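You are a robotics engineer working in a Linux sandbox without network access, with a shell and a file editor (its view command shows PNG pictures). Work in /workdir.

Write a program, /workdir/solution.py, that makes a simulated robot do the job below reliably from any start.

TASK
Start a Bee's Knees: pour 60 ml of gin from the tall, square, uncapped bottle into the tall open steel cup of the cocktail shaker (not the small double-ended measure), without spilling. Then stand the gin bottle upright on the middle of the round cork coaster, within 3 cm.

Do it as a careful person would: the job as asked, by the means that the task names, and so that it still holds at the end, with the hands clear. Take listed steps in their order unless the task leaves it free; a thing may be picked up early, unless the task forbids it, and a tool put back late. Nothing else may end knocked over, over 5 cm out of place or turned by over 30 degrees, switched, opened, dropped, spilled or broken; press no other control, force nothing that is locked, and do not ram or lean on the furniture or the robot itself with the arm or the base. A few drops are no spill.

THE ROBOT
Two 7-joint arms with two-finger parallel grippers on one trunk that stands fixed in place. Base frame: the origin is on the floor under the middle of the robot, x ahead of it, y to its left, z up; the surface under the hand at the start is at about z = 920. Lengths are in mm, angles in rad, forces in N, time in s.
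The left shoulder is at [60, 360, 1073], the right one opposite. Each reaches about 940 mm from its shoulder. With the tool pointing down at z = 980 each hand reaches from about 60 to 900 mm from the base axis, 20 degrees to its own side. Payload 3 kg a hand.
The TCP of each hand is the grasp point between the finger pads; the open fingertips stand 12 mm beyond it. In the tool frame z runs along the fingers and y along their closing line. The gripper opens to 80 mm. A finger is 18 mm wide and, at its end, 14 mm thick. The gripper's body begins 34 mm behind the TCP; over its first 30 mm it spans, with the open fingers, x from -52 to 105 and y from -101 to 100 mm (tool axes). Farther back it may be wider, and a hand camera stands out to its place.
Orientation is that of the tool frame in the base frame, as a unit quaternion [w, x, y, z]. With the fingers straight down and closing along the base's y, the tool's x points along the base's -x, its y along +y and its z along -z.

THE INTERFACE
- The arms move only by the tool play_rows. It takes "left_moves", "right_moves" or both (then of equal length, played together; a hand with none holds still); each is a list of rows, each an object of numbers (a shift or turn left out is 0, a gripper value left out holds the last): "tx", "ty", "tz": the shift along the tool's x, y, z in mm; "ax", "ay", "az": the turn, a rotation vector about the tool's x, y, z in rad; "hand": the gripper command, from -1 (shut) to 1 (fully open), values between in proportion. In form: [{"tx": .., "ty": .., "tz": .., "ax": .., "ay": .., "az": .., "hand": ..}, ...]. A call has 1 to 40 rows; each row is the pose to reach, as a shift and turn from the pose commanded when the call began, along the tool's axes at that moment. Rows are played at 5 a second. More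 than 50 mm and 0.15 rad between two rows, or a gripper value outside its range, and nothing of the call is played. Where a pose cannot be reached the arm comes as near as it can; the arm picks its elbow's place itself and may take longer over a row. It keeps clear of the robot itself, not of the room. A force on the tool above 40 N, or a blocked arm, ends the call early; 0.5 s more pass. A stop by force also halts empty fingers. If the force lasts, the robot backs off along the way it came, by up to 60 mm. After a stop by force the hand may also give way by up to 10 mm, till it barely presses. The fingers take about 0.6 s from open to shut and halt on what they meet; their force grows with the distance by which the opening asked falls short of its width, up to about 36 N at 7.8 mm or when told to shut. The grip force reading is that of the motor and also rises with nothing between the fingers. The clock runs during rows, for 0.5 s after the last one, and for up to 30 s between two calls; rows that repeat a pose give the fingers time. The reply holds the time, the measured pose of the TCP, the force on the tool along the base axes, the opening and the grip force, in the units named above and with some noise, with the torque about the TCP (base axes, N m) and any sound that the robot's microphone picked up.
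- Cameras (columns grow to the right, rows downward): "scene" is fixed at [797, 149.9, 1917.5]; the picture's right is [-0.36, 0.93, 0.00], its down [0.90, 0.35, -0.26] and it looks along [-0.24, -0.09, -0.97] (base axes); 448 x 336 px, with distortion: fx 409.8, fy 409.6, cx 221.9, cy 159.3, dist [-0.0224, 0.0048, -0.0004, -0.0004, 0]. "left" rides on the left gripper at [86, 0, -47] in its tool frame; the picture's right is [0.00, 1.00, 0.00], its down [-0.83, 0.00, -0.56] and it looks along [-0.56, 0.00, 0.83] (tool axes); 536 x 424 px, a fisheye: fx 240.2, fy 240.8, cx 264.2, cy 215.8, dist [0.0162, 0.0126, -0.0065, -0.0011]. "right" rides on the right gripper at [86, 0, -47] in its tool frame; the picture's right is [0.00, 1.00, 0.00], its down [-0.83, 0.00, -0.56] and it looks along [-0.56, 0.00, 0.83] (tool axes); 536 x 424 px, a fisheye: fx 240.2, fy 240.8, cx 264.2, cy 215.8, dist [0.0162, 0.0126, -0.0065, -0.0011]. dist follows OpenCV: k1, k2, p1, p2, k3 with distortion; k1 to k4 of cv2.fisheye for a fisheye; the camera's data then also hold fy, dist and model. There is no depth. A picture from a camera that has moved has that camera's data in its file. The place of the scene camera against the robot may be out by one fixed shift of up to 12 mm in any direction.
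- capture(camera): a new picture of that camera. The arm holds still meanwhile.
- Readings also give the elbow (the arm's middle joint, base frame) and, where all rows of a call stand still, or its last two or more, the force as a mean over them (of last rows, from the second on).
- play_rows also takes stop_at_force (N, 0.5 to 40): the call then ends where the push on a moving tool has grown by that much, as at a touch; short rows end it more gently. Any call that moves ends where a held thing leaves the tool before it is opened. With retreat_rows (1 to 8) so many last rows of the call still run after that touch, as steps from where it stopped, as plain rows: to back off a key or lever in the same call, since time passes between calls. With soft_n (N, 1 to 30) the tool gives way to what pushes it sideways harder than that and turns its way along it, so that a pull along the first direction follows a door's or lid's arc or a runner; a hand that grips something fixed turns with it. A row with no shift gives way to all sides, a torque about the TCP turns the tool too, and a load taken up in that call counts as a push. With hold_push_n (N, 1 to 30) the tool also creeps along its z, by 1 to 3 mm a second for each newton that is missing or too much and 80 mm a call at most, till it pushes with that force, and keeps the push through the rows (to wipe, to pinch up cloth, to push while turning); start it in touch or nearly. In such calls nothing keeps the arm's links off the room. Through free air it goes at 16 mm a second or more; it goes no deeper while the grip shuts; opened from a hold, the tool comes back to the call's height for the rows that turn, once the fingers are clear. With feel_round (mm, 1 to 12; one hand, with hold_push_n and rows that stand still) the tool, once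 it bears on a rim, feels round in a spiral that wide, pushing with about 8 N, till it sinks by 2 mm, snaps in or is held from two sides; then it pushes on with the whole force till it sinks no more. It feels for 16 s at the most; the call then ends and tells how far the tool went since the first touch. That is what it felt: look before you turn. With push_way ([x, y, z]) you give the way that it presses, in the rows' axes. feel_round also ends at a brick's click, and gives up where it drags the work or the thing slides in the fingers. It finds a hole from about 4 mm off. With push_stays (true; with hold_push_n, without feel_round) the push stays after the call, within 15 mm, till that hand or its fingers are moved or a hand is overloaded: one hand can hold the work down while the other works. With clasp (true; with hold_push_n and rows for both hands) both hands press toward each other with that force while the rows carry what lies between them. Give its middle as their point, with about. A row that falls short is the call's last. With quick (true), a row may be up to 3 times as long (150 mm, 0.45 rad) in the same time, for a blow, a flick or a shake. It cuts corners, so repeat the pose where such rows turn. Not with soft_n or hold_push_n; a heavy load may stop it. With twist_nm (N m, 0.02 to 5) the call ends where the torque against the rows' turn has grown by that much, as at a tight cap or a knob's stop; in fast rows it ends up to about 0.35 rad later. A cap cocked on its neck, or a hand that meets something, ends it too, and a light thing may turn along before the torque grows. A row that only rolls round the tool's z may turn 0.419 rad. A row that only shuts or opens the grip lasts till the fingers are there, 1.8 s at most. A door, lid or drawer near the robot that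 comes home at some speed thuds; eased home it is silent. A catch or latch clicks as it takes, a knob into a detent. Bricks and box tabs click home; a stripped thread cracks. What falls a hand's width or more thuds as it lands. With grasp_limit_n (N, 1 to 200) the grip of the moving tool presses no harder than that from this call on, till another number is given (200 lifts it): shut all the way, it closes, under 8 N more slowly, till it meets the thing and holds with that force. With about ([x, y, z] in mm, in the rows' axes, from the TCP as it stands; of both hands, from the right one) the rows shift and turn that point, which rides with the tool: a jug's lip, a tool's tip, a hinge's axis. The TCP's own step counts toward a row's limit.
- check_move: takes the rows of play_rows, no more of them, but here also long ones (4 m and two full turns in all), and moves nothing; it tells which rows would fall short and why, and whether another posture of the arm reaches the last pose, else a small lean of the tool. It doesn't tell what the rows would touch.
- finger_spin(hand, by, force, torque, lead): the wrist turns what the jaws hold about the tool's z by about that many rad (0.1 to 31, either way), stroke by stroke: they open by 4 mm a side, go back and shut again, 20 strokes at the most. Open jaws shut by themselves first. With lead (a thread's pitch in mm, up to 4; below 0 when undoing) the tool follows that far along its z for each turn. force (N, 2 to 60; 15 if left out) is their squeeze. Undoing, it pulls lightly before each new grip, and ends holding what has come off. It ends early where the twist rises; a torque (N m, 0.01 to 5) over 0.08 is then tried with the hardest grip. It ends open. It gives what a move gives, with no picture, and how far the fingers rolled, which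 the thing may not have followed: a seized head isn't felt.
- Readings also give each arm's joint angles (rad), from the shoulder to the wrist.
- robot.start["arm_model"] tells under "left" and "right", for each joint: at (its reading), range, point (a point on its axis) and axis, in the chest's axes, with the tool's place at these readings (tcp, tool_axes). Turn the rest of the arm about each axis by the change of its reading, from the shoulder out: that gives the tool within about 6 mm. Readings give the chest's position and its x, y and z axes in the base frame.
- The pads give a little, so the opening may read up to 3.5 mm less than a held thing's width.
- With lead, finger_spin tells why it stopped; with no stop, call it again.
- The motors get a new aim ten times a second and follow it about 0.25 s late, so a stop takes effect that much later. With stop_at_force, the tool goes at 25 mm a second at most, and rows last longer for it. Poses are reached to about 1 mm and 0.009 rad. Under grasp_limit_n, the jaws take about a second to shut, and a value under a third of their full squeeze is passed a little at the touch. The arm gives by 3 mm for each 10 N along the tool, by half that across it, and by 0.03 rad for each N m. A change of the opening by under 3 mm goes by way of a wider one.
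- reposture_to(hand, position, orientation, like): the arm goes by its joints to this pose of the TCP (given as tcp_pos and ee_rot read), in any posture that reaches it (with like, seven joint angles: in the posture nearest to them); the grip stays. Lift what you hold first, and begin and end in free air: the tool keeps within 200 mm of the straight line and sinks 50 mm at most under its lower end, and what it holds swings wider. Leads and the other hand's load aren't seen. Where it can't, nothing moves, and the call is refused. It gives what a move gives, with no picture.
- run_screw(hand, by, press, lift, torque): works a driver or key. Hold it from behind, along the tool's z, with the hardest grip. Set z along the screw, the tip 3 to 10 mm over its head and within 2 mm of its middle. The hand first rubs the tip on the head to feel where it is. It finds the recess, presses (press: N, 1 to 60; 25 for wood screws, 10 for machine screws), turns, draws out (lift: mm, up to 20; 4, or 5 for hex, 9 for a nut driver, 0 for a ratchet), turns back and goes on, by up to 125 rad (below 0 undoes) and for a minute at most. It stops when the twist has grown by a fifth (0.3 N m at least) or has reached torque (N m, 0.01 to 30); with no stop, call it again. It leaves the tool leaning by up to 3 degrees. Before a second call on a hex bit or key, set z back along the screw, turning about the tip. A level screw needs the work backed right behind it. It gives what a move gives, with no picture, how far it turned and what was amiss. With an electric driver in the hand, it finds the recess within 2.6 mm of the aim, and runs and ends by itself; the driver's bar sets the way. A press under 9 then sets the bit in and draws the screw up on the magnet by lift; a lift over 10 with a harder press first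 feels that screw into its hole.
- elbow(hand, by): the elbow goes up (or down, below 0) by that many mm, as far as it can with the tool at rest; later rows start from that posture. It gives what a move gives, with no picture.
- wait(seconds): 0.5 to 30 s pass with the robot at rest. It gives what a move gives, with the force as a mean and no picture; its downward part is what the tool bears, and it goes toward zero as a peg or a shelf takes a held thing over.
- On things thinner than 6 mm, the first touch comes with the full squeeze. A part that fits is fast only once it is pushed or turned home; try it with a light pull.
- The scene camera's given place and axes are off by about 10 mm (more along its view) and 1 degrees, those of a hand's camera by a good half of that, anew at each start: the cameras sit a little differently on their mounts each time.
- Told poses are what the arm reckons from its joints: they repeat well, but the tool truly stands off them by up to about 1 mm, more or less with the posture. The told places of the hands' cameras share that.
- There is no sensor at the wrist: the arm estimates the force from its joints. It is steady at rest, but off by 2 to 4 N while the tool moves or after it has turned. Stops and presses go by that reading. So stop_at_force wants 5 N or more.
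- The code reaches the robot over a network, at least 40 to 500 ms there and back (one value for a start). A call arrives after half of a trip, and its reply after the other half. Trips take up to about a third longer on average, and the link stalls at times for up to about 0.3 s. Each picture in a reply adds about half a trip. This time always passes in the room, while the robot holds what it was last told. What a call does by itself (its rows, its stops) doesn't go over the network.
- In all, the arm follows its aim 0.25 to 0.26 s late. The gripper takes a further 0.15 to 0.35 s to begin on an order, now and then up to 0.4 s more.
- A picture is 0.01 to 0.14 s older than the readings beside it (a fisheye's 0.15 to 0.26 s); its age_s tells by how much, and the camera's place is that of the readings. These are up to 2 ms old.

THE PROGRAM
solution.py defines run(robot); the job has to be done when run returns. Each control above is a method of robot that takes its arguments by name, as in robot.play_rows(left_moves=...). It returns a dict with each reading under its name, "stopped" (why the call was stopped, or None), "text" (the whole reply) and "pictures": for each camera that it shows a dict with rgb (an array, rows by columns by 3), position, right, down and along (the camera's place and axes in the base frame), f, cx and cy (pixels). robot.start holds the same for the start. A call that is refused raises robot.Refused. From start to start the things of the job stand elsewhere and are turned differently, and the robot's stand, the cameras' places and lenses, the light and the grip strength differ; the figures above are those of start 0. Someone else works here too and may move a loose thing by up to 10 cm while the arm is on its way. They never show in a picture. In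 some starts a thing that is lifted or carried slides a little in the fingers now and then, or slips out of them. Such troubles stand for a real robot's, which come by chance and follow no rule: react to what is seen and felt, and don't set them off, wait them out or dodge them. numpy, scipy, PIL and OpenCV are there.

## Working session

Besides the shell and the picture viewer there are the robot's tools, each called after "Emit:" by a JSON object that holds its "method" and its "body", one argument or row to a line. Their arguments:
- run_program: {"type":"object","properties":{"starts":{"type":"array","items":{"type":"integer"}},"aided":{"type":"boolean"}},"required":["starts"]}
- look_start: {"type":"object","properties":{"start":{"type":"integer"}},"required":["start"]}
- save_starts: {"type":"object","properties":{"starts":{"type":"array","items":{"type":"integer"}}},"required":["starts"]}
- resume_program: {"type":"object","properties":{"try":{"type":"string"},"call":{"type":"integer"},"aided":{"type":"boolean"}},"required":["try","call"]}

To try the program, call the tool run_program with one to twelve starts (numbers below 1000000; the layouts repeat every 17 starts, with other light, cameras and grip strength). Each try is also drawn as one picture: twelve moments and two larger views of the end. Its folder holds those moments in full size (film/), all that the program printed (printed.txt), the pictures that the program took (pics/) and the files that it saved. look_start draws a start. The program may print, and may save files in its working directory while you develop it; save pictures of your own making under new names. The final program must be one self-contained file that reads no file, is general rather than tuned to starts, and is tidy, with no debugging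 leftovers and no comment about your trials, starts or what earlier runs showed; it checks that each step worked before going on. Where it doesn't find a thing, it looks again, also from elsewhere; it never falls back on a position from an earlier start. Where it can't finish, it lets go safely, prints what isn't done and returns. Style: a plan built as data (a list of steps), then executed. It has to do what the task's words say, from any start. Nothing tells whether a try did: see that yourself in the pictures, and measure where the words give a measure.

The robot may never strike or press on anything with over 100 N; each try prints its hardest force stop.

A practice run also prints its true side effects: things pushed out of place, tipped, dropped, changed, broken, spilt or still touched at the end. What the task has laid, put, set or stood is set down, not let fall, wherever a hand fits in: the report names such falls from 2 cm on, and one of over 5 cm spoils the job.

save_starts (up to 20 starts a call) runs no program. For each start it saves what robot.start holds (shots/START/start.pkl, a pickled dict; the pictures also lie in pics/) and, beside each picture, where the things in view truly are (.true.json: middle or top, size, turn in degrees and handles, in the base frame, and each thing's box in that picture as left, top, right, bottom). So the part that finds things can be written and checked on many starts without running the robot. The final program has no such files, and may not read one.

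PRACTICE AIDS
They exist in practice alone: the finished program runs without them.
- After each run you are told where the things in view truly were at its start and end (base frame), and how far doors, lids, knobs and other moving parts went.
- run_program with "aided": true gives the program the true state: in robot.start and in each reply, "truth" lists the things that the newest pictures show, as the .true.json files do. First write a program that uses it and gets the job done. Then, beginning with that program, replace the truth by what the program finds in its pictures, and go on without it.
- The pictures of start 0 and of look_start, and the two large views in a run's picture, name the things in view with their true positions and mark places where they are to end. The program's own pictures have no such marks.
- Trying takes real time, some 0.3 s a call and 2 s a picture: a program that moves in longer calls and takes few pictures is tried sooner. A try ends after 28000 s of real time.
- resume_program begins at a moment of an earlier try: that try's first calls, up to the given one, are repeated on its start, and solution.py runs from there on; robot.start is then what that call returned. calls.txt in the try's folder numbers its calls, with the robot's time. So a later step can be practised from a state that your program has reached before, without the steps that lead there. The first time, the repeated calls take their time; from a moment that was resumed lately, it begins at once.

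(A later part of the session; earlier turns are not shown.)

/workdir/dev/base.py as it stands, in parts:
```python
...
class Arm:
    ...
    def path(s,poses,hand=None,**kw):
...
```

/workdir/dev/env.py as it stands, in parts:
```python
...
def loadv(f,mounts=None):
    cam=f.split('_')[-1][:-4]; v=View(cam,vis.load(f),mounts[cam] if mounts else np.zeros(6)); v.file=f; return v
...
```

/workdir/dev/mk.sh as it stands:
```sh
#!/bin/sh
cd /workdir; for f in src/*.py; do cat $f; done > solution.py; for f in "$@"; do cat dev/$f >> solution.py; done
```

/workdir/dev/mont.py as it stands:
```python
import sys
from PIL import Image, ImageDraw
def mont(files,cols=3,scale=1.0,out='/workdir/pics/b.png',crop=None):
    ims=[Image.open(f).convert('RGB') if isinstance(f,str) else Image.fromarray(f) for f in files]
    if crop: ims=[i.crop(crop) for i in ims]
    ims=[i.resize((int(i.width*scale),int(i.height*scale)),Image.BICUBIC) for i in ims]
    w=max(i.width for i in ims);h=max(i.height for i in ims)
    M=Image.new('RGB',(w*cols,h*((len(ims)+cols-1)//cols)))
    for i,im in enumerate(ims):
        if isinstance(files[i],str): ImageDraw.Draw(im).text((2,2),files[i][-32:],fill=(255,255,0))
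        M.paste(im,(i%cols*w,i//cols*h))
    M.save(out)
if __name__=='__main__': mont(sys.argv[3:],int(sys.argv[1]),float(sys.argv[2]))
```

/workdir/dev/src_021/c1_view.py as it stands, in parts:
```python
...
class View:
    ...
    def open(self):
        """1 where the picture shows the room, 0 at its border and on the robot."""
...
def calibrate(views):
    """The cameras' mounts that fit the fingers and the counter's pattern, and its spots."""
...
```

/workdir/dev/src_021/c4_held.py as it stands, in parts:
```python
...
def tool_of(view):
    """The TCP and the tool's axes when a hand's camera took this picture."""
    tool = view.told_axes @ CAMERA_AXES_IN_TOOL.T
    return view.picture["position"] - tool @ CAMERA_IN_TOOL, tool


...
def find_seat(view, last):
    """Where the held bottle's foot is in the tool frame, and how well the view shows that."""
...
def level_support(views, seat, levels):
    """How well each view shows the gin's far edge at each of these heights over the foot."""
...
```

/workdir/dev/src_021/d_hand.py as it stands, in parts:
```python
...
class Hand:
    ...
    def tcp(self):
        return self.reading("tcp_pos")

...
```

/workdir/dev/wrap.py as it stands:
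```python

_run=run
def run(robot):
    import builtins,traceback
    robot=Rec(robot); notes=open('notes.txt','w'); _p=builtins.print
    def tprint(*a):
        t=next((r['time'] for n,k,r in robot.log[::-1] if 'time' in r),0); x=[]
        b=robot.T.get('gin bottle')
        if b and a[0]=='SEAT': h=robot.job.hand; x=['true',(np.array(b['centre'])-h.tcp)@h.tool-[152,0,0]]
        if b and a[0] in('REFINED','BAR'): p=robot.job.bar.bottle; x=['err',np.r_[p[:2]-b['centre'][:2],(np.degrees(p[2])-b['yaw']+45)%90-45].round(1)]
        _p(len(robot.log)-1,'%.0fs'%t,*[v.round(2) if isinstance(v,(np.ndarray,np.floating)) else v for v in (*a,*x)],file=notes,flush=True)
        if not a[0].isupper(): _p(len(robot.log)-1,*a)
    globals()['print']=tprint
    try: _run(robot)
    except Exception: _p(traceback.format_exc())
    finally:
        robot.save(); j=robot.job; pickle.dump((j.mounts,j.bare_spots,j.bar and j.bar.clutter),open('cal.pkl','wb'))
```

Emit:
{"method": "run_program", "body": {
  "starts": [300001,300002,300003,300004,300005,300006,300007,300008,300009,300010,300011,300012]
}}

```text
start 300001: the program ran to its end; ended at 418 s after 265 calls; force stops 0; side effects: none; picture: runs/022_start300001/film.png
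truly, at the start (base frame, mm): gin bottle middle [674.0, -171.0, 1072.0], turned -143.0 degrees; cocktail shaker middle [823.0, 151.0, 995.0], turned -171.0 degrees; coaster middle [932.0, -249.0, 923.0], turned -101.0 degrees; coupe glass middle [435.0, -305.0, 979.0], turned -90.0 degrees; cocktail glass middle [506.0, -206.0, 979.0], turned -90.0 degrees
truly, at the end (base frame, mm): gin bottle middle [930.0, -250.0, 1078.0], turned -113.0 degrees; cocktail shaker middle [823.0, 151.0, 995.0], turned -171.0 degrees; coaster middle [932.0, -249.0, 923.0], turned -101.0 degrees
Done: 60 ml are poured, and the bottle stands 0 mm from the coaster's middle.

start 300002: the program ran to its end; ended at 464 s after 273 calls; force stops 0; side effects: none; picture: runs/022_start300002/film.png
truly, at the start (base frame, mm): gin bottle middle [736.0, -45.0, 1072.0], turned 2.0 degrees; cocktail shaker middle [445.0, -168.0, 995.0], turned 89.0 degrees; coaster middle [524.0, 165.0, 923.0], turned -164.0 degrees
truly, at the end (base frame, mm): gin bottle middle [523.0, 167.0, 1078.0], turned 34.0 degrees; cocktail shaker middle [445.0, -168.0, 995.0], turned 89.0 degrees; coaster middle [524.0, 165.0, 923.0], turned -164.0 degrees
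truly, parts that move: empty swing-top bottle stopper turns from 0 (shut) to 180 (open) degrees: -0 at the start, -0 to -0 on the way, -0 at the end; empty swing-top bottle bail turns from 0 (shut) to 170 (open) degrees: -0 at the start, -0 to -0 on the way, -0 at the end; honey syrup bottle lever turns from 0 (shut) to 135 (open) degrees: 25 at the start, 25 to 25 on the way, 25 at the end; honey syrup bottle bail turns from 0 (shut) to 170 (open) degrees: 160.2 at the start, 160.2 to 160.2 on the way, 160.2 at the end; middle bar drawer slides from 0 (shut) to 320 (open) mm: 0 at the start, 0 to 0 on the way, 0 at the end
Done: 61 ml are poured, and the bottle stands 0 mm from the coaster's middle.

start 300003: the program ran to its end; ended at 804 s after 452 calls; force stops 0; side effects: none; picture: runs/022_start300003/film.png
truly, at the start (base frame, mm): gin bottle middle [631.0, -184.0, 1072.0], turned 101.0 degrees; cocktail shaker middle [463.0, -323.0, 995.0], turned -4.0 degrees; coaster middle [355.0, 318.0, 923.0], turned -142.0 degrees; gin bottle cap middle [620.0, 310.0, 929.0], turned 90.0 degrees
truly, at the end (base frame, mm): gin bottle middle [355.0, 319.0, 1078.0], turned -132.0 degrees; cocktail shaker middle [463.0, -323.0, 995.0], turned -4.0 degrees; coaster middle [355.0, 318.0, 923.0], turned -142.0 degrees
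truly, parts that move: empty swing-top bottle stopper turns from 0 (shut) to 180 (open) degrees: -0 at the start, -0 to -0 on the way, -0 at the end; empty swing-top bottle bail turns from 0 (shut) to 170 (open) degrees: -0 at the start, -0 to -0 on the way, -0 at the end; middle bar drawer slides from 0 (shut) to 320 (open) mm: 0 at the start, 0 to 0 on the way, 0 at the end; honey syrup bottle lever turns from 0 (shut) to 135 (open) degrees: 25 at the start, 25 to 25 on the way, 25 at the end; honey syrup bottle stopper turns from 0 (shut) to 180 (open) degrees: -63.8 at the start, -63.8 to -63.8 on the way, -63.8 at the end; lemon juice bottle stopper turns from 0 (shut) to 180 (open) degrees: -157.3 at the start, -157.3 to -157.3 on the way, -157.3 at the end; empty swing-top bottle lever turns from 0 (shut) to 135 (open) degrees: -0 at the start, -0 to -0 on the way, -0 at the end
Could not change the grip if the coaster needs another: the bottle has slipped.
Could not change the grip if the coaster needs another: the bottle has slipped.
Could not change the grip if the coaster needs another: the bottle has slipped.
Done: 60 ml are poured, and the bottle stands 1 mm from the coaster's middle.

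start 300004: the program ran to its end; ended at 315 s after 207 calls; force stops 0; side effects: none; picture: runs/022_start300004/film.png
truly, at the start (base frame, mm): gin bottle middle [787.0, 106.0, 1072.0], turned -29.0 degrees; cocktail shaker middle [524.0, 97.0, 995.0], turned -176.0 degrees; coaster middle [679.0, -97.0, 923.0], turned 157.0 degrees; jigger middle [515.0, 285.0, 978.0], turned -90.0 degrees; shaker lid middle [653.0, 260.0, 956.0], turned -90.0 degrees; ice cube middle [657.0, 400.0, 986.0], turned -51.0 degrees; cocktail glass middle [456.0, -206.0, 979.0], turned -90.0 degrees; ice cube middle [617.0, 434.0, 984.0], turned 5.0 degrees; ice cube middle [682.0, 416.0, 986.0], turned -125.0 degrees; ice cube middle [658.0, 432.0, 986.0], turned -23.0 degrees; ice cube middle [648.0, 397.0, 961.0], turned -167.0 degrees; ice cube middle [595.0, 418.0, 962.0], turned 93.0 degrees; ice cube middle [628.0, 417.0, 961.0], turned 121.0 degrees
truly, at the end (base frame, mm): gin bottle middle [676.0, -100.0, 1078.0], turned 2.0 degrees; cocktail shaker middle [524.0, 97.0, 995.0], turned -176.0 degrees; coaster middle [679.0, -97.0, 923.0], turned 157.0 degrees
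Done: 60 ml are poured, and the bottle stands 2 mm from the coaster's middle.

start 300005: the program ran to its end; ended at 384 s after 205 calls; force stops 0; side effects: none; picture: runs/022_start300005/film.png
truly, at the start (base frame, mm): gin bottle middle [407.0, -65.0, 1072.0], turned 111.0 degrees; cocktail shaker middle [872.0, 201.0, 995.0], turned -9.0 degrees; coaster middle [873.0, -207.0, 923.0], turned 159.0 degrees; cocktail glass middle [456.0, -206.0, 979.0], turned -90.0 degrees; coupe glass middle [385.0, -305.0, 979.0], turned -90.0 degrees; jigger middle [515.0, 285.0, 978.0], turned -90.0 degrees; shaker lid middle [653.0, 260.0, 956.0], turned -90.0 degrees
truly, at the end (base frame, mm): gin bottle middle [873.0, -207.0, 1078.0], turned 161.0 degrees; cocktail shaker middle [872.0, 201.0, 995.0], turned -8.0 degrees; coaster middle [873.0, -207.0, 923.0], turned 159.0 degrees
truly, parts that move: empty swing-top bottle stopper turns from 0 (shut) to 180 (open) degrees: -0 at the start, -0 to -0 on the way, -0 at the end
Done: 62 ml are poured, and the bottle stands 1 mm from the coaster's middle.

start 300006: the program ran to its end; ended at 378 s after 205 calls; force stops 0; side effects: none; picture: runs/022_start300006/film.png
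truly, at the start (base frame, mm): gin bottle middle [515.0, 93.0, 1072.0], turned -30.0 degrees; cocktail shaker middle [823.0, 147.0, 995.0], turned 158.0 degrees; coaster middle [892.0, -90.0, 923.0], turned -90.0 degrees; cocktail glass middle [506.0, -206.0, 979.0], turned -90.0 degrees; coupe glass middle [435.0, -305.0, 979.0], turned -90.0 degrees; jigger middle [565.0, 285.0, 978.0], turned -90.0 degrees; cocktail strainer middle [425.0, 430.0, 925.0], turned 110.0 degrees
truly, at the end (base frame, mm): gin bottle middle [892.0, -90.0, 1078.0], turned -5.0 degrees; cocktail shaker middle [823.0, 147.0, 995.0], turned 158.0 degrees; coaster middle [892.0, -90.0, 923.0], turned -90.0 degrees
Done: 59 ml are poured, and the bottle stands 0 mm from the coaster's middle.

start 300007: the program ran to its end; ended at 596 s after 304 calls; force stops 0; side effects: none; picture: runs/022_start300007/film.png
truly, at the start (base frame, mm): gin bottle middle [837.0, -160.0, 1072.0], turned 149.0 degrees; cocktail shaker middle [671.0, -201.0, 995.0], turned 31.0 degrees; coaster middle [600.0, 251.0, 923.0], turned -131.0 degrees
truly, at the end (base frame, mm): gin bottle middle [599.0, 254.0, 1078.0], turned 109.0 degrees; cocktail shaker middle [671.0, -201.0, 995.0], turned 31.0 degrees; coaster middle [600.0, 251.0, 923.0], turned -131.0 degrees
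truly, parts that move: middle bar drawer slides from 0 (shut) to 320 (open) mm: 0 at the start, 0 to 0 on the way, 0 at the end
Done: 59 ml are poured, and the bottle stands 2 mm from the coaster's middle.

start 300008: the program ran to its end; ended at 1203 s after 677 calls; force stops 0; side effects: none; picture: runs/022_start300008/film.png
truly, at the start (base frame, mm): gin bottle middle [820.0, -67.0, 1072.0], turned -44.0 degrees; cocktail shaker middle [728.0, 58.0, 995.0], turned 99.0 degrees; coaster middle [856.0, -265.0, 923.0], turned -50.0 degrees; coupe glass middle [435.0, -255.0, 979.0], turned -90.0 degrees; cocktail glass middle [506.0, -156.0, 979.0], turned -90.0 degrees; lemon middle [561.0, -395.0, 951.0]; lemon middle [585.0, -444.0, 953.0]; lemon dish middle [570.0, -420.0, 939.0], turned -90.0 degrees; jigger middle [565.0, 335.0, 978.0], turned -90.0 degrees
truly, at the end (base frame, mm): gin bottle middle [853.0, -270.0, 1078.0], turned -54.0 degrees; cocktail shaker middle [728.0, 58.0, 995.0], turned 99.0 degrees; coaster middle [856.0, -265.0, 923.0], turned -50.0 degrees
truly, parts that move: middle bar drawer slides from 0 (shut) to 320 (open) mm: 0 at the start, 0 to 0 on the way, 0 at the end
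Could not take the bottle: the right hand did not arrive: stopped in row 3 (right hand): the force on the tool changed by as much as was asked; the commanded pose now lies on the row's line, as far along as the tool got.
Could not pour the gin into the shaker's cup: the right hand did not arrive: stopped in row 3 (right hand): the force on the tool changed by as much as was asked; the commanded pose now lies on the row's line, as far along as the tool got.
Could not see that it stands there: the bottle is no longer where it stood.
Done: 71 ml are poured, and the bottle stands 6 mm from the coaster's middle.

start 300009: the program ran to its end; ended at 552 s after 280 calls; force stops 0; side effects: none; picture: runs/022_start300009/film.png
truly, at the start (base frame, mm): gin bottle middle [518.0, -24.0, 1072.0], turned -104.0 degrees; cocktail shaker middle [976.0, 237.0, 995.0], turned -173.0 degrees; coaster middle [746.0, -190.0, 923.0], turned -63.0 degrees; cocktail glass middle [556.0, -206.0, 979.0], turned -90.0 degrees; coupe glass middle [485.0, -305.0, 979.0], turned -90.0 degrees; jigger middle [615.0, 285.0, 978.0], turned -90.0 degrees; cocktail strainer middle [475.0, 430.0, 925.0], turned 110.0 degrees; lemon middle [612.0, -445.0, 951.0]
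truly, at the end (base frame, mm): gin bottle middle [747.0, -188.0, 1078.0], turned -77.0 degrees; cocktail shaker middle [976.0, 237.0, 995.0], turned -173.0 degrees; coaster middle [746.0, -190.0, 923.0], turned -63.0 degrees
Done: 58 ml are poured, and the bottle stands 0 mm from the coaster's middle.

start 300010: the program ran to its end; ended at 300 s after 203 calls; force stops 0; side effects: none; picture: runs/022_start300010/film.png
truly, at the start (base frame, mm): gin bottle middle [519.0, 36.0, 1072.0], turned 173.0 degrees; cocktail shaker middle [777.0, 143.0, 995.0], turned -101.0 degrees; coaster middle [805.0, -136.0, 923.0], turned -10.0 degrees; cocktail glass middle [456.0, -206.0, 979.0], turned -90.0 degrees; coupe glass middle [385.0, -305.0, 979.0], turned -90.0 degrees
truly, at the end (base frame, mm): gin bottle middle [805.0, -135.0, 1078.0], turned 136.0 degrees; cocktail shaker middle [777.0, 143.0, 995.0], turned -101.0 degrees; coaster middle [805.0, -136.0, 923.0], turned -10.0 degrees
truly, parts that move: empty swing-top bottle stopper turns from 0 (shut) to 180 (open) degrees: -0 at the start, -0 to -0 on the way, -0 at the end; empty swing-top bottle bail turns from 0 (shut) to 170 (open) degrees: -0 at the start, -0 to -0 on the way, -0 at the end; empty swing-top bottle lever turns from 0 (shut) to 135 (open) degrees: -0 at the start, -0 to -0 on the way, -0 at the end
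Done: 58 ml are poured, and the bottle stands 0 mm from the coaster's middle.

start 300011: the program ran to its end; ended at 807 s after 454 calls; force stops 0; side effects: none; picture: runs/022_start300011/film.png
truly, at the start (base frame, mm): gin bottle middle [477.0, -62.0, 1072.0], turned -117.0 degrees; cocktail shaker middle [760.0, -31.0, 995.0], turned 80.0 degrees; coaster middle [927.0, -101.0, 923.0], turned 166.0 degrees; cocktail glass middle [506.0, -206.0, 979.0], turned -90.0 degrees; coupe glass middle [435.0, -305.0, 979.0], turned -90.0 degrees
truly, at the end (base frame, mm): gin bottle middle [926.0, -104.0, 1078.0], turned -124.0 degrees; cocktail shaker middle [760.0, -31.0, 995.0], turned 80.0 degrees; coaster middle [927.0, -101.0, 923.0], turned 166.0 degrees
Could not stand the bottle on the coaster: the bottle has slipped.
Could not change the grip if the coaster needs another: the bottle has slipped.
Done: 58 ml are poured, and the bottle stands 2 mm from the coaster's middle.

start 300012: the program ran to its end; ended at 457 s after 308 calls; force stops 0; side effects: none; picture: runs/022_start300012/film.png
truly, at the start (base frame, mm): gin bottle middle [498.0, -148.0, 1072.0], turned -101.0 degrees; cocktail shaker middle [469.0, 92.0, 995.0], turned -89.0 degrees; coaster middle [235.0, 146.0, 923.0], turned -121.0 degrees; shaker lid middle [547.0, -260.0, 956.0], turned 90.0 degrees; cocktail glass middle [744.0, 206.0, 979.0], turned 90.0 degrees; gin bottle cap middle [520.0, 410.0, 929.0], turned 90.0 degrees
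truly, at the end (base frame, mm): gin bottle middle [234.0, 145.0, 1078.0], turned -50.0 degrees; cocktail shaker middle [469.0, 92.0, 995.0], turned -89.0 degrees; coaster middle [235.0, 146.0, 923.0], turned -121.0 degrees
truly, parts that move: middle bar drawer slides from 0 (shut) to 320 (open) mm: 0 at the start, 0 to 0 on the way, 0 at the end
Done: 58 ml are poured, and the bottle stands 1 mm from the coaster's middle.
```

View /workdir/runs/022_start300008/film.png

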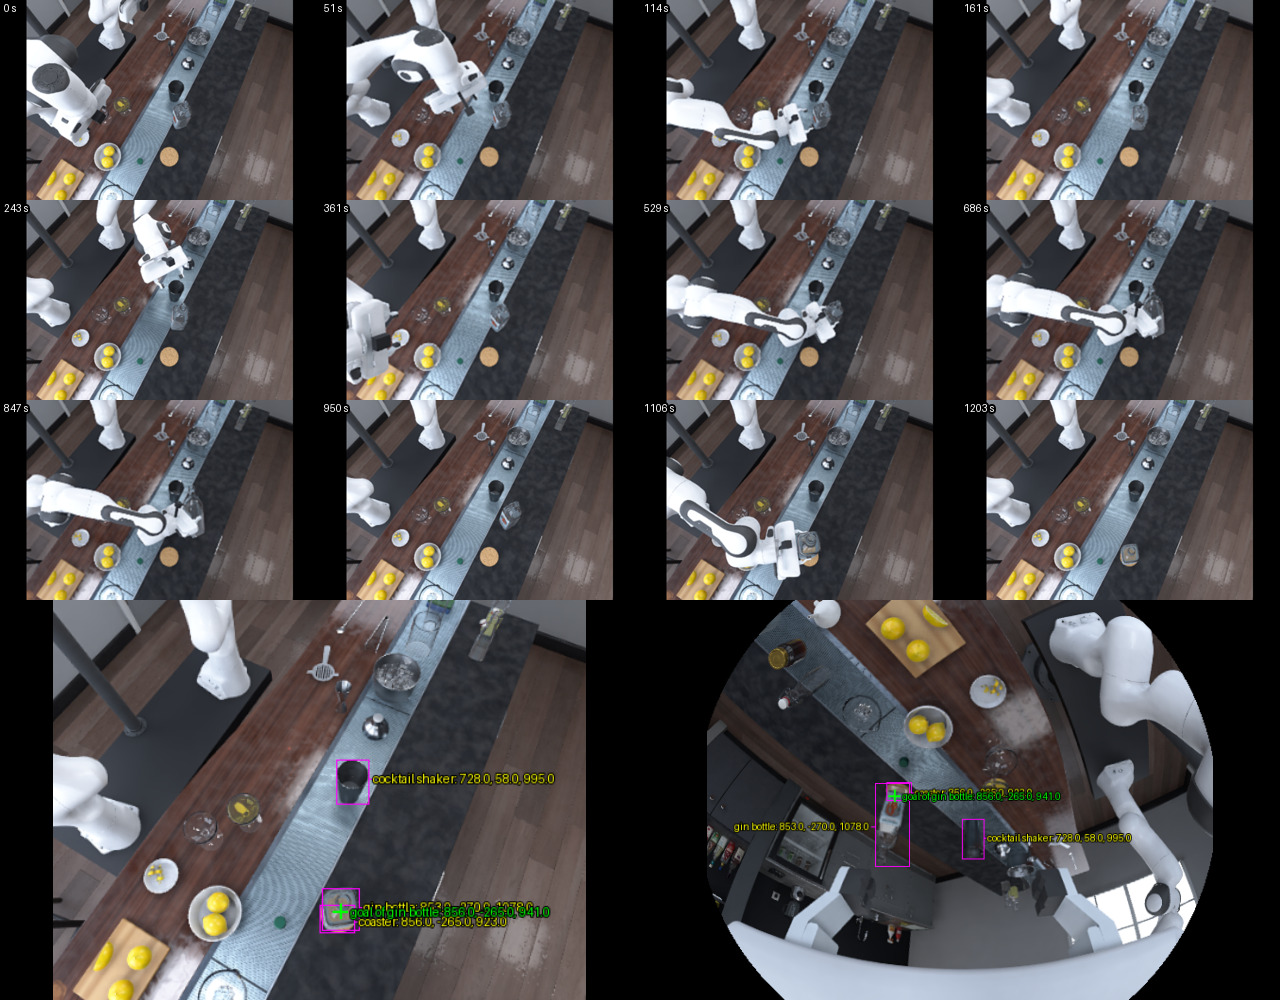

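```bash
cd /workdir/runs/022_start300008; ls; ls pics | wc -l; ls pics | head -8; sed -n '60,75p' calls.txt | cut -c1-260; cat pics/$(ls pics | grep json | sed -n 40p) | head -c 900; cat /workdir/dev/env.py | sed -n '50,80p'; cat /workdir/dev/lg2.py
```

```text
calls.txt
film
film.png
pics
printed.txt
solution.py
330
000_left.json
000_left.png
000_right.json
000_right.png
000_scene.json
000_scene.png
011_left.json
011_left.png
60 129.7 s play_rows
61 131.4 s play_rows
62 133.7 s play_rows
63 135.2 s play_rows
64 136.8 s play_rows
65 138.2 s play_rows
66 139.6 s play_rows
67 141.9 s play_rows
68 145.1 s play_rows
69 147.6 s reposture_to
70 150.2 s reposture_to
71 151.8 s reposture_to
72 152.9 s reposture_to
73 153.9 s reposture_to
74 156.3 s reposture_to
75 158.8 s reposture_to
{"position": [316.1, -624.1, 1518.7], "right": [-0.8238, 0.5667, -0.0122], "down": [0.3721, 0.5568, 0.7426], "along": [0.4277, 0.6072, -0.6696], "f": 240.2, "cx": 264.2, "cy": 215.8, "fy": 240.8, "dist": [0.0162, 0.0126, -0.0065, -0.0011], "model": "fisheye", "age_s": 0.228}def hide(v,holder):
    balls=[]
    for n,m in MODELS.items():
        c,r=m.balls(np.array([v.R[n+'_joint angles']]),n==holder)
        balls+=list(zip(c[0],r))[FIRST_BOTTLE_BALL if n==v.camera else 0:]
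    v.in_the_way=balls; v.remount(v.mount); return v
class Run2:
    """A run of the whole program."""
    def __init__(s,name):
        s.dir=name if '/' in name else glob.glob('/workdir/runs/'+name+'*')[0]; s.name=os.path.basename(s.dir); s.log=pickle.load(open(s.dir+'/log.pkl','rb')); s.pics=[]; R={}; T={}
        s.mounts,s.spots,s.clutter=pickle.load(open(s.dir+'/cal.pkl','rb'))
        files=sorted(f for f in glob.glob(s.dir+'/pics/*.png') if '/000_' not in f); k=0
        for i,(n,kw,r) in enumerate(s.log):
            R={**R,**r}; T={**T,**{t['name']:t for t in r.get('truth') or []}}
            if n=='capture' and k<len(files):
                assert files[k].endswith(kw['camera']+'.png')
                s.pics.append(dict(i=i,file=files[k],cam=kw['camera'],R=R,T=T)); k+=1
        s.lines=[l.split(None,3) for l in open(s.dir+('/notes.txt' if os.path.exists(s.dir+'/notes.txt') else '/printed.txt')) if l[:1].isdigit()]
    def at(s,tag): return [int(l[0]) for l in s.lines if l[2]==tag]
    def last(s,i,n=1):
        out=[]
        for p in [p for p in s.pics if p['i']<=i][-n:]:
            v=loadv(p['file'],s.mounts); v.T=p['T']; v.R=p['R']; v.i=p['i']; out.append(v)
            if v.camera!='scene':
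                v.tcp,v.tool=tool_of(v)
                if 'gin bottle' in v.T: v.true=(np.array(v.T['gin bottle']['centre'])-v.tcp)@v.tool-[152,0,0]
        return out
def runs2(*pats): return [Run2(d) for p in pats for d in sorted(glob.glob('/workdir/runs/'+p+'*')) if os.path.exists(d+'/log.pkl')]
from env import *
r=Run2(sys.argv[1]); h=sys.argv[2]
for span in sys.argv[3:]:
    a,b=map(int,span.split('-'))
    for i in range(a,b+1):
        n,kw,R=r.log[i]
        if h+'_tcp_pos' in R:
            t=np.array(R[h+'_tcp_pos']); M=qmat(R[h+'_ee_rot'])
            print(i,n[:6],'%.0f'%R['time'],t.round(),'hd%.0f tl%.0f'%(np.degrees(np.arctan2(M[1,2],M[0,2])),np.degrees(np.arccos(min(1,M[2,0])))),'F',np.round(R[h+'_force']),R[h+'_width'],np.round(R[h+'_joint angles'],2),'STOP' if R.get('stopped') else '')
        for l in r.lines:
            if int(l[0])==i: print('     ',l[2],l[3][:100].strip() if len(l)>3 else '')
```

```bash
cd /workdir/dev; cp ../solution.py final_022.py; cp -r ../src src_022; sh mk.sh shim.py wrap.py
```

```text
(no output)
```

Emit:
{"method": "run_program", "body": {
  "starts": [300008,300003],
  "aided": true
}}

```text
start 300008: the program ran to its end; ended at 377 s after 208 calls; force stops 0; side effects: none; picture: runs/023_start300008/film.png
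truly, at the start (base frame, mm): gin bottle middle [820.0, -67.0, 1072.0], turned -44.0 degrees; cocktail shaker middle [728.0, 58.0, 995.0], turned 99.0 degrees; coaster middle [856.0, -265.0, 923.0], turned -50.0 degrees; coupe glass middle [435.0, -255.0, 979.0], turned -90.0 degrees; cocktail glass middle [506.0, -156.0, 979.0], turned -90.0 degrees; lemon middle [561.0, -395.0, 951.0]; lemon middle [585.0, -444.0, 953.0]; lemon dish middle [570.0, -420.0, 939.0], turned -90.0 degrees; jigger middle [565.0, 335.0, 978.0], turned -90.0 degrees
truly, at the end (base frame, mm): gin bottle middle [855.0, -268.0, 1078.0], turned -62.0 degrees; cocktail shaker middle [728.0, 58.0, 995.0], turned 99.0 degrees; coaster middle [856.0, -265.0, 923.0], turned -50.0 degrees
truly, parts that move: middle bar drawer slides from 0 (shut) to 320 (open) mm: 0 at the start, 0 to 0 on the way, 0 at the end
206 Done: 59 ml are poured, and the bottle stands 0 mm from the coaster's middle.

start 300003: the program ran to its end; ended at 490 s after 297 calls; force stops 0; side effects: none; picture: runs/023_start300003/film.png
truly, at the start (base frame, mm): gin bottle middle [631.0, -184.0, 1072.0], turned 101.0 degrees; cocktail shaker middle [463.0, -323.0, 995.0], turned -4.0 degrees; coaster middle [355.0, 318.0, 923.0], turned -142.0 degrees; gin bottle cap middle [620.0, 310.0, 929.0], turned 90.0 degrees
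truly, at the end (base frame, mm): gin bottle middle [355.0, 317.0, 1078.0], turned -137.0 degrees; cocktail shaker middle [463.0, -323.0, 995.0], turned -4.0 degrees; coaster middle [355.0, 318.0, 923.0], turned -142.0 degrees
truly, parts that move: empty swing-top bottle stopper turns from 0 (shut) to 180 (open) degrees: -0 at the start, -0 to -0 on the way, -0 at the end; empty swing-top bottle bail turns from 0 (shut) to 170 (open) degrees: -0 at the start, -0 to -0 on the way, -0 at the end; middle bar drawer slides from 0 (shut) to 320 (open) mm: 0 at the start, 0 to 0 on the way, 0 at the end
297 Done: 63 ml are poured, and the bottle stands 1 mm from the coaster's middle.
```

```bash
cd /workdir/dev; sed -n '1,49p' env.py; cat > of1.py <<'E'
from env import *
d=glob.glob('/workdir/runs/'+sys.argv[1]+'*')[0]; cam=sys.argv[2]
calls={int(l.split()[0]):l.split() for l in open(d+'/calls.txt') if l[0].isdigit()}
files=sorted(f for f in glob.glob(d+'/pics/*.png') if '/000_' not in f)
caps=[i for i in calls if calls[i][3]=='capture']
print(len(files),len(caps),[os.path.basename(f) for f in files[:12]],caps[:12])
E
python of1.py 022_start300008 right
```

```text
import glob,pickle,time,sys,os
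import vis
from mont import mont
from PIL import Image
for f in sorted(glob.glob('/workdir/src/*.py')): exec(compile(open(f).read(),f,'exec'))
np.set_printoptions(linewidth=200,suppress=True,precision=2)
def loadv(f,mounts=None):
    cam=f.split('_')[-1][:-4]; v=View(cam,vis.load(f),mounts[cam] if mounts else np.zeros(6)); v.file=f; return v
def survey(run,cal=True):
    views=[loadv(f) for f in sorted(glob.glob(run+'/pics/*.png'))][:12]
    views=[v for v in views if not v.file.endswith('000_scene.png')]
    if cal:
        f='/workdir/dev/cache_'+os.path.basename(run)+'.pkl'
        if not os.path.exists(f): pickle.dump(calibrate(views),open(f,'wb'))
        m=pickle.load(open(f,'rb'))
        for v in views: v.remount(m[v.camera])
    return views
def startof(run): return int(run.rstrip('/').split('start')[-1])
def u8(a): return np.clip(a,0,255).astype(np.uint8)
from base import qmat
class Run:
    def __init__(s,name):
        s.dir=name if '/' in name else '/workdir/runs/'+name; s.name=os.path.basename(s.dir); s.log=pickle.load(open(s.dir+'/log.pkl','rb')); s.pics=[]; R={}; T={}
        files=sorted(f for f in glob.glob(s.dir+'/pics/*.png') if '/000_' not in f); k=0
        for i,(n,kw,r) in enumerate(s.log):
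            R={**R,**r}; T={**T,**{t['name']:t for t in r.get('truth') or []}}
            if n=='capture':
                assert files[k].endswith(kw['camera']+'.png')
                s.pics.append(dict(i=i,file=files[k],tag=kw.get('tag'),cam=kw['camera'],R=R,T=T)); k+=1
        f='/workdir/dev/cache_'+s.name+'.pkl'; s.mounts=None
        if not os.path.exists(f): pickle.dump(calibrate(s.views('survey')[:9]),open(f,'wb'))
        s.mounts,s.spots=pickle.load(open(f,'rb'))
        h=[p['cam'] for p in s.pics if p['tag'] in('in','shut')]; s.hand=h[0] if h else None
    def views(s,tag,cam=None):
        out=[]
        for p in s.pics:
            if p['tag'] in tag.split() and cam in (None,p['cam']):
                v=loadv(p['file'],s.mounts); v.T=p['T']; v.R=p['R']; v.i=p['i']; v.tag=p['tag']; out.append(v)
                if v.camera!='scene': v.tcp=np.array(v.R[v.camera+'_tcp_pos']); v.tool=qmat(v.R[v.camera+'_ee_rot'])
        return out
def runs(*pats): return [Run(d) for p in pats for d in sorted(glob.glob('/workdir/runs/'+p+'*')) if os.path.exists(d+'/log.pkl')]
def draw(v,pts,scale=1,col=(255,0,0),im=None,gain=1.):
    if im is None: im=cv2.resize(u8(v.rgb*gain),None,fx=scale,fy=scale,interpolation=cv2.INTER_CUBIC)
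    for p in ((v.project(np.reshape(pts,(-1,3)))+.5)*scale-.5).round().astype(int):
        if 0<=p[0]<im.shape[1] and 0<=p[1]<im.shape[0]: im[p[1],p[0]]=col
    return im

_S=pickle.load(open('/workdir/shots/0/start.pkl','rb'))
MODELS={n:ArmModel(_S['arm_model'][n],np.array(_S['chest position'])) for n in ('left','right')}
162 162 ['011_left.png', '016_left.png', '021_left.png', '030_right.png', '035_right.png', '040_right.png', '045_left.png', '046_right.png', '047_scene.png', '059_left.png', '060_right.png', '061_scene.png'] [9, 13, 17, 24, 28, 32, 36, 37, 38, 45, 46, 47]
```

```bash
cd /workdir/dev; cat > of1.py <<'E'
from env import *
import builtins
def load(name):
    d=glob.glob('/workdir/runs/'+name+'*')[0]
    calls={int(l.split()[0]):l.split() for l in open(d+'/calls.txt') if l[0].isdigit()}
    files=sorted((f for f in glob.glob(d+'/pics/*.png') if '/000_' not in f),key=lambda f:int(os.path.basename(f).split('_')[0]))
    caps=[i for i in calls if calls[i][3]=='capture']
    f='/workdir/dev/cache_'+os.path.basename(d)+'.pkl'
    if not os.path.exists(f): pickle.dump(calibrate([loadv(x) for x in files[:9]]),open(f,'wb'))
    return calls,dict(zip(caps,files)),pickle.load(open(f,'rb'))[0]
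if __name__=='__main__':
    calls,F,m=load(sys.argv[1]); cam=sys.argv[2]; last=0; seat=np.array([-140.,0,9])
    for i,f in F.items():
        if not f.endswith(cam+'.png'): continue
        v=loadv(f,m); v.fingers_in_the_way=False; tcp,M=tool_of(v); tl=np.degrees(np.arccos(min(1,M[2,0])))
        if tcp[2]>1280: continue
        seat,sup=find_seat(v,seat)
        print(i,calls[i][1],''.join(calls[k][3][0] for k in range(max(last+1,i-22),i)).rjust(22),os.path.basename(f)[:4],tcp.round(),'hd%.0f tl%.0f'%(np.degrees(np.arctan2(M[1,2],M[0,2])),tl),seat.round(1),round(sup,2)); last=i
E
python of1.py 022_start300008 right
```

```text
50 107.9 crrwcrrwcccrrrrrwcccpw 065_ [ 767. -121. 1174.] hd45 tl1 [-140.3    0.1   13.6] 0.06
53 115.3                     pw 069_ [ 768. -121. 1060.] hd45 tl1 [-161.9    0.7   14.5] 0.07
59 127.4                  ppppw 076_ [ 814.  -74. 1080.] hd44 tl1 [-160.7   -1.1    6.7] 0.23
178 376.4 rwcrrwcrrwcccrrrwcccpw 214_ [ 772. -152. 1175.] hd66 tl1 [-147.     0.6   14.3] 0.06
181 383.9                     pw 217_ [ 786. -151. 1059.] hd66 tl1 [-159.8    0.7   14.4] 0.08
187 395.8                  ppppw 224_ [ 812.  -90. 1077.] hd66 tl1 [-157.2    0.1    7.5] 0.29
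196 411.6               pppppppw 234_ [ 811.  -94. 1078.] hd66 tl1 [-140.3   -0.3   11.1] 0.25
200 417.2                    pww 238_ [ 804.  -95. 1138.] hd66 tl1 [-140.3   -0.3   11.2] 0.27
205 425.1                   prwc 243_ [ 762.  -65. 1260.] hd56 tl1 [-143.    -0.4   11.5] 0.28
208 427.8                     cw 246_ [ 762.  -65. 1260.] hd56 tl1 [-143.3   -0.5   11.4] 0.28
211 438.9                     pw 249_ [ 864.  -45. 1108.] hd56 tl1 [-149.6   -0.2   12. ] 0.26
216 447.9                   pppw 254_ [ 864.  -45. 1070.] hd56 tl1 [-149.6   -0.2   12. ] 0.27
221 454.4                   rwrw 260_ [ 865.  -43. 1105.] hd56 tl15 [-150.    -0.4   11.7] 0.22
224 457.9                     rw 263_ [ 865.  -43. 1105.] hd56 tl30 [-149.6   -0.5   11.8] 0.28
227 462.3                     rw 266_ [ 865.  -43. 1105.] hd56 tl1 [-149.5   -0.2   12.1] 0.26
233 476.0                  rwprw 273_ [ 865.  -44. 1105.] hd56 tl1 [-149.4   -0.1   12.2] 0.27
238 484.8                   pppw 278_ [ 864.  -44. 1070.] hd56 tl1 [-149.5   -0.1   12.2] 0.27
243 491.1                   rwrw 283_ [ 865.  -44. 1105.] hd56 tl15 [-155.8   -0.4   11.8] 0.25
246 494.6                     rw 286_ [ 865.  -44. 1105.] hd56 tl30 [-155.8   -0.5   11.9] 0.28
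253 506.0                 rppprw 294_ [ 865.  -43. 1105.] hd56 tl1 [-161.5   -0.1   12.5] 0.25
262 524.7               pppppppw 303_ [ 863.  -44. 1078.] hd56 tl1 [-139.2   -0.1    7.6] 0.27
266 532.4                    ppw 308_ [ 863.  -44. 1060.] hd56 tl1 [-139.5   -0.2    7.5] 0.27
271 538.9                   rwrw 313_ [ 865.  -43. 1105.] hd56 tl15 [-147.9   -0.2    9.2] 0.25
274 542.5                     rw 316_ [ 865.  -43. 1105.] hd56 tl30 [-147.8   -0.4    9.1] 0.26
281 554.0                 rppprw 323_ [ 865.  -43. 1105.] hd56 tl1 [-147.7   -0.2    9. ] 0.26
286 563.2                   pppw 329_ [ 865.  -44. 1068.] hd56 tl1 [-147.5   -0.2    9.2] 0.24
291 569.8                   rwrw 334_ [ 865.  -44. 1105.] hd56 tl15 [-147.8   -0.2    9.2] 0.25
294 573.4                     rw 337_ [ 865.  -43. 1104.] hd56 tl30 [-147.8   -0.4    9.1] 0.26
297 577.6                     rw 340_ [ 865.  -44. 1105.] hd56 tl1 [-147.5   -0.2    9.2] 0.26
303 590.8                  rwprw 347_ [ 866.  -44. 1105.] hd56 tl1 [-152.8   -0.2   10.3] 0.24
308 599.5                   pppw 352_ [ 865.  -44. 1073.] hd56 tl1 [-152.9   -0.2   10.3] 0.23
313 606.0                   rwrw 357_ [ 865.  -44. 1105.] hd56 tl15 [-152.8   -0.6    9.5] 0.2
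316 609.5                     rw 360_ [ 865.  -43. 1105.] hd56 tl30 [-152.9   -0.5    9.8] 0.26
319 613.5                     rw 363_ [ 865.  -44. 1105.] hd56 tl1 [-156.4   -0.    10.5] 0.24
330 633.9             pppppppppw 375_ [ 864.  -45. 1078.] hd56 tl1 [-141.8   -0.1    5.5] 0.21
334 641.1                    ppw 379_ [ 864.  -45. 1062.] hd56 tl1 [-141.5   -0.1    5.6] 0.22
339 647.5                   rwrw 384_ [ 866.  -44. 1105.] hd56 tl15 [-141.8   -0.2    5.4] 0.25
342 651.0                     rw 388_ [ 865.  -44. 1105.] hd56 tl30 [-141.7   -0.1    5.4] 0.23
345 655.2                     rw 391_ [ 865.  -43. 1106.] hd56 tl1 [-141.6   -0.1    5.7] 0.21
351 668.0                  rwprw 397_ [ 865.  -43. 1105.] hd56 tl1 [-147.3    0.     7.1] 0.22
356 676.5                   pppw 402_ [ 865.  -44. 1074.] hd56 tl1 [-153.3   -0.1    8. ] 0.23
361 683.0                   rwrw 407_ [ 865.  -44. 1105.] hd56 tl15 [-154.2   -0.3    6.9] 0.2
364 686.5                     rw 411_ [ 866.  -43. 1105.] hd56 tl30 [-153.8   -0.5    7.1] 0.26
367 690.4                     rw 414_ [ 865.  -44. 1105.] hd56 tl1 [-153.7   -0.3    7.3] 0.23
372 699.2                   pppw 419_ [ 865.  -43. 1074.] hd56 tl1 [-153.6   -0.2    7.6] 0.23
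377 706.2                   rwrw 424_ [ 865.  -43. 1106.] hd56 tl15 [-154.2   -0.2    6.8] 0.2
380 709.7                     rw 427_ [ 865.  -43. 1105.] hd56 tl30 [-153.7   -0.5    7.1] 0.25
383 713.6                     rw 430_ [ 865.  -43. 1106.] hd56 tl1 [-153.4   -0.2    7.6] 0.23
388 723.1                   pppw 436_ [ 865.  -44. 1074.] hd56 tl1 [-153.3   -0.2    7.9] 0.24
393 729.6                   rwrw 441_ [ 865.  -44. 1105.] hd56 tl15 [-154.    -0.3    6.7] 0.21
396 733.1                     rw 444_ [ 866.  -44. 1104.] hd56 tl30 [-153.7   -0.5    7.1] 0.25
399 737.0                     rw 447_ [ 866.  -43. 1104.] hd56 tl1 [-153.3   -0.1    7.7] 0.22
404 745.7                   pppw 452_ [ 865.  -44. 1074.] hd56 tl1 [-153.7   -0.2    7.4] 0.24
409 752.3                   rwrw 457_ [ 865.  -43. 1105.] hd56 tl15 [-154.    -0.3    6.8] 0.2
412 756.0                     rw 460_ [ 865.  -43. 1104.] hd56 tl30 [-153.7   -0.5    7.1] 0.25
415 759.8                     rw 463_ [ 865.  -43. 1105.] hd56 tl1 [-153.3   -0.1    7.8] 0.23
420 768.6                   pppw 469_ [ 865.  -43. 1074.] hd56 tl1 [-153.3   -0.1    7.9] 0.24
425 775.1                   rwrw 474_ [ 865.  -43. 1105.] hd56 tl15 [-153.7   -0.1    6.9] 0.21
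428 778.8                     rw 477_ [ 865.  -44. 1105.] hd56 tl30 [-153.7   -0.5    7. ] 0.25
431 782.8                     rw 480_ [ 865.  -44. 1105.] hd56 tl1 [-153.8   -0.2    7. ] 0.23
436 791.5                   pppw 485_ [ 865.  -44. 1074.] hd56 tl1 [-153.3   -0.1    7.8] 0.24
441 798.0                   rwrw 490_ [ 865.  -44. 1105.] hd56 tl15 [-154.2   -0.3    6.7] 0.21
444 801.6                     rw 493_ [ 866.  -44. 1105.] hd56 tl30 [-153.7   -0.5    7. ] 0.25
447 805.6                     rw 497_ [ 865.  -44. 1105.] hd56 tl1 [-153.5   -0.3    7.2] 0.24
452 814.8                   pppw 502_ [ 865.  -44. 1074.] hd56 tl0 [-153.2   -0.2    7.7] 0.24
457 821.2                   rwrw 507_ [ 865.  -44. 1105.] hd56 tl15 [-154.    -0.2    6.7] 0.21
460 824.8                     rw 510_ [ 865.  -44. 1105.] hd56 tl30 [-153.7   -0.5    6.8] 0.25
463 828.7                     rw 513_ [ 865.  -44. 1105.] hd56 tl1 [-152.9   -0.2    8. ] 0.23
468 837.5                   pppw 518_ [ 865.  -43. 1074.] hd56 tl1 [-153.2   -0.1    7.7] 0.24
473 844.6                   rwrw 523_ [ 865.  -43. 1106.] hd56 tl15 [-154.1   -0.3    6.6] 0.21
476 848.9                     rw 527_ [ 865.  -44. 1105.] hd56 tl30 [-153.7   -0.5    6.8] 0.25
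479 853.2                     rw 530_ [ 865.  -44. 1105.] hd56 tl1 [-153.2   -0.2    7.7] 0.24
485 866.1                  rwprw 536_ [ 864.  -44. 1105.] hd56 tl1 [-157.4    0.     7.8] 0.24
545 987.2 wcrrwcrrwcccrrrrwcccpw 599_ [ 804. -115. 1174.] hd60 tl1 [-200.3   -1.3    2.9] 0.11
548 994.7                     pw 602_ [ 824. -112. 1060.] hd60 tl1 [-161.2    0.8   14.2] 0.08
554 1006.5                  ppppw 608_ [ 856.  -54. 1077.] hd56 tl0 [-140.7   -0.4    9.8] 0.26
558 1012.2                    pww 612_ [ 845.  -56. 1138.] hd56 tl1 [-140.7   -0.5    9.7] 0.26
563 1019.9                   prwc 617_ [ 774.  -71. 1260.] hd52 tl1 [-141.2   -0.6    9.5] 0.27
566 1022.6                     cw 620_ [ 774.  -71. 1260.] hd52 tl1 [-141.2   -0.6    9.5] 0.27
569 1033.1                     pw 623_ [ 858.  -54. 1106.] hd52 tl1 [-141.    -0.5    9.6] 0.26
574 1042.3                   pppw 628_ [ 858.  -54. 1061.] hd52 tl1 [-140.8   -0.4    9.8] 0.25
579 1048.8                   rwrw 633_ [ 858.  -54. 1105.] hd52 tl15 [-140.9   -0.4    9.7] 0.29
582 1052.4                     rw 636_ [ 857.  -53. 1105.] hd52 tl30 [-141.    -0.4    9.6] 0.27
585 1056.7                     rw 639_ [ 858.  -54. 1105.] hd52 tl1 [-141.2   -0.6    9.6] 0.25
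591 1069.5                  rwprw 645_ [ 858.  -53. 1105.] hd52 tl1 [-140.8   -0.3    9.8] 0.25
596 1079.1                   pppw 651_ [ 858.  -54. 1061.] hd52 tl1 [-141.    -0.2   10. ] 0.24
601 1085.8                   rwrw 656_ [ 857.  -54. 1105.] hd52 tl15 [-141.2   -0.3    9.8] 0.28
604 1089.5                     rw 659_ [ 858.  -54. 1105.] hd52 tl30 [-141.2   -0.3    9.7] 0.27
609 1096.7                   rpww 664_ [ 849.  -56. 1157.] hd52 tl1 [-141.1   -0.3    9.9] 0.25
614 1105.5                   prwc 669_ [ 826. -269. 1260.] hd36 tl1 [-146.9   -0.3   10.4] 0.25
617 1108.1                     cw 672_ [ 826. -269. 1260.] hd36 tl1 [-146.9   -0.3   10.4] 0.24
621 1119.4                    pwc 676_ [ 849. -272. 1090.] hd36 tl1 [-153.6   -0.3   10.9] 0.26
```

```bash
cd /workdir/dev; cat u1.py; cat > of2.py <<'E'
from of1 import *
def triples(name,cam):
    calls,F,m=load(name); V=[]; seat=np.array([-140.,0,9])
    for i,f in F.items():
        if f.endswith(cam+'.png'):
            v=loadv(f,m); v.fingers_in_the_way=False; v.tcp,M=tool_of(v); v.tl=np.degrees(np.arccos(min(1,M[2,0]))); v.i=i
            if v.tcp[2]<1200: V.append(v)
    last=0
    for k in range(1,len(V)-1):
        if abs(V[k].tl-15)<2 and abs(V[k+1].tl-30)<2:
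            seat=find_seat(V[k-1],seat)[0]
            tips=sum(calls[j][3]=='wait' and 1.9<float(calls[j][1])-float(calls[j-1][1])<3.6 and calls[j+1][3]=='play_rows' and calls[j-1][3]=='reposture_to' and calls[j+2][3]=='reposture_to' for j in range(max(last,2),V[k].i)); last=V[k].i
            yield V[k-1:k+2],seat,V[k-1].tcp[2]+seat[0]-920,tips
if __name__=='__main__':
    for vs,seat,se,tips in triples(*sys.argv[1:3]):
        L=np.arange(160,195,.1); S=level_support(vs,seat,L); b=ndimage.gaussian_filter1d(S.mean(0),10)
        pk=[k for k in np.argsort(-b) if 0<k<len(b)-1 and b[k]>=b[k-1] and b[k]>=b[k+1]][:3]
        fl=[L[k+ndimage.gaussian_filter1d(S.mean(0),6,order=1)[k:k+35].argmin()]+se for k in pk]
        print(vs[0].i,'tips',tips,seat.round(1),'se %.1f'%se,' | '.join('%.1f fl %.1f %.2f %s'%(L[k]+se,f,b[k],ndimage.gaussian_filter1d(S,10,axis=1)[:,k].round(2)) for k,f in zip(pk,fl)))
E
python of2.py 022_start300008 right
```

```text
from env import *
import re
def nums(s): return np.array([float(x) for x in re.findall(r'-?\d+\.?\d*',s)])
def reads(r):
    out=[]
    for k,l in enumerate(r.lines):
        if l[2]=='LEVEL':
            rd=[m for m in r.lines[:k] if m[2]=='READ'][-1]; j=r.lines.index(rd)
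            seat=nums([m for m in r.lines[:j] if m[2]=='SEAT'][-1][3])[:3]; err=nums(r.lines[j+1][3])[3]
            vs=r.last(int(rd[0]),3); V=[]
            for v in vs:
                w=View(v.camera,v.picture,r.mounts[v.camera],fingers_in_the_way=False); w.file=v.file; w.R=v.R; w.true=getattr(v,'true',None); V.append(w)
            out.append(dict(views=V,seat=seat,err=err,level=nums(l[3])[0],tilt=nums(l[3])[2]))
    return out
if __name__=='__main__':
    r=Run2(sys.argv[1]); rows=[]
    for d in reads(r):
        row=[]; levels=np.arange(195,162,-.2)-d['err']
        wall=section(np.zeros(300),np.radians(np.linspace(-100,100,300)),WALL)
        for view in d['views']:
            tcp,tool=tool_of(view); axes=tool@BOTTLE_IN_TOOL
            edge=(wall-np.outer(wall@axes[2]/axes[2,2],UP))@axes.T
            pts=tcp+tool@d['seat']+edge+levels[:,None,None]*axes[:,2]
            im=u8(lookup(view.rgb,view.project(pts))).copy(); y=int(round((195-d['level'])/.2)); im[y,:12]=(255,0,0); im[y,144:156]=(255,0,0); im[-1]=0; im[:,-1]=0
            row.append(im)
        rows.append(np.hstack(row))
    Image.fromarray(np.vstack(rows)).save('/workdir/pics/b.png')
216 tips 0 [-149.6   -0.2   12. ] se 0.0 185.8 fl 187.2 0.22 [0.16 0.19 0.32] | 168.9 fl 171.1 0.17 [0.21 0.15 0.15] | 192.7 fl 194.1 0.06 [0.06 0.07 0.06]
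238 tips 1 [-149.5   -0.1   12.2] se 0.2 172.3 fl 174.0 0.15 [-0.02  0.14  0.32] | 194.7 fl 194.7 0.10 [0.09 0.14 0.06] | 179.2 fl 180.1 0.05 [0.09 0.02 0.03]
266 tips 0 [-139.5   -0.2    7.5] se 0.1 172.0 fl 173.5 0.15 [-0.    0.18  0.26] | 169.3 fl 172.7 0.15 [0.2  0.06 0.18] | 176.3 fl 177.1 0.08 [0.2  0.02 0.01]
286 tips 0 [-147.9   -0.3    8.8] se -0.3 179.3 fl 180.8 0.21 [0.15 0.2  0.28] | 167.6 fl 168.5 0.15 [0.3  0.1  0.06] | 185.0 fl 186.0 -0.01 [-0.01 -0.03  0.01]
308 tips 1 [-152.9   -0.1   10.4] se 0.1 175.2 fl 176.7 0.18 [0.06 0.2  0.3 ] | 164.2 fl 165.6 0.17 [0.28 0.14 0.09] | 190.2 fl 190.8 0.01 [0.01 0.02 0.01]
334 tips 0 [-141.4   -0.1    5.6] se 0.4 174.1 fl 177.1 0.24 [0.21 0.22 0.28] | 166.0 fl 167.1 0.13 [0.28 0.07 0.03] | 187.6 fl 191.0 0.04 [0.02 0.07 0.02]
356 tips 1 [-153.3   -0.1    8. ] se 0.6 162.2 fl 163.9 0.17 [0.23 0.2  0.08] | 173.5 fl 175.1 0.17 [0.07 0.17 0.27] | 189.6 fl 190.7 0.03 [-0.    0.05  0.06]
372 tips 0 [-153.6   -0.2    7.6] se 0.2 162.3 fl 164.1 0.17 [0.2  0.23 0.08] | 173.7 fl 175.3 0.17 [0.08 0.17 0.26] | 189.7 fl 190.5 0.03 [-0.    0.05  0.04]
388 tips 0 [-153.3   -0.2    7.9] se 0.6 173.6 fl 175.2 0.17 [0.09 0.15 0.26] | 162.0 fl 163.8 0.17 [0.2  0.21 0.09] | 189.7 fl 190.2 0.02 [-0.03  0.04  0.04]
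404 tips 0 [-153.7   -0.2    7.4] se 0.2 173.7 fl 175.4 0.18 [0.09 0.17 0.29] | 162.5 fl 164.2 0.18 [0.22 0.23 0.09] | 189.3 fl 190.5 0.03 [0.   0.05 0.05]
420 tips 0 [-153.3   -0.1    7.9] se 0.4 173.3 fl 175.0 0.17 [0.08 0.16 0.28] | 161.8 fl 163.6 0.17 [0.19 0.22 0.08] | 188.6 fl 189.0 0.02 [-0.03  0.05  0.03]
436 tips 0 [-153.3   -0.1    7.8] se 0.4 173.2 fl 174.9 0.17 [0.08 0.17 0.28] | 161.7 fl 164.0 0.17 [0.2  0.24 0.08] | 189.0 fl 190.1 0.02 [-0.01  0.04  0.04]
452 tips 0 [-153.2   -0.2    7.7] se 0.5 161.5 fl 163.6 0.18 [0.18 0.26 0.11] | 173.4 fl 175.0 0.18 [0.11 0.15 0.27] | 188.6 fl 189.5 0.02 [-0.03  0.06  0.03]
468 tips 0 [-153.2   -0.1    7.7] se 0.6 173.2 fl 175.0 0.19 [0.12 0.18 0.28]
574 tips 1 [-140.8   -0.4    9.8] se 0.0 172.5 fl 175.9 0.26 [0.21 0.24 0.34] | 164.9 fl 166.0 0.14 [0.26 0.1  0.06] | 187.4 fl 189.0 0.03 [0.04 0.05 0.01]
596 tips 1 [-141.    -0.2   10. ] se 0.1 170.3 fl 171.7 0.25 [0.21 0.21 0.34] | 164.0 fl 164.8 0.16 [0.26 0.12 0.09] | 174.9 fl 176.6 0.15 [0.16 0.15 0.13]
```

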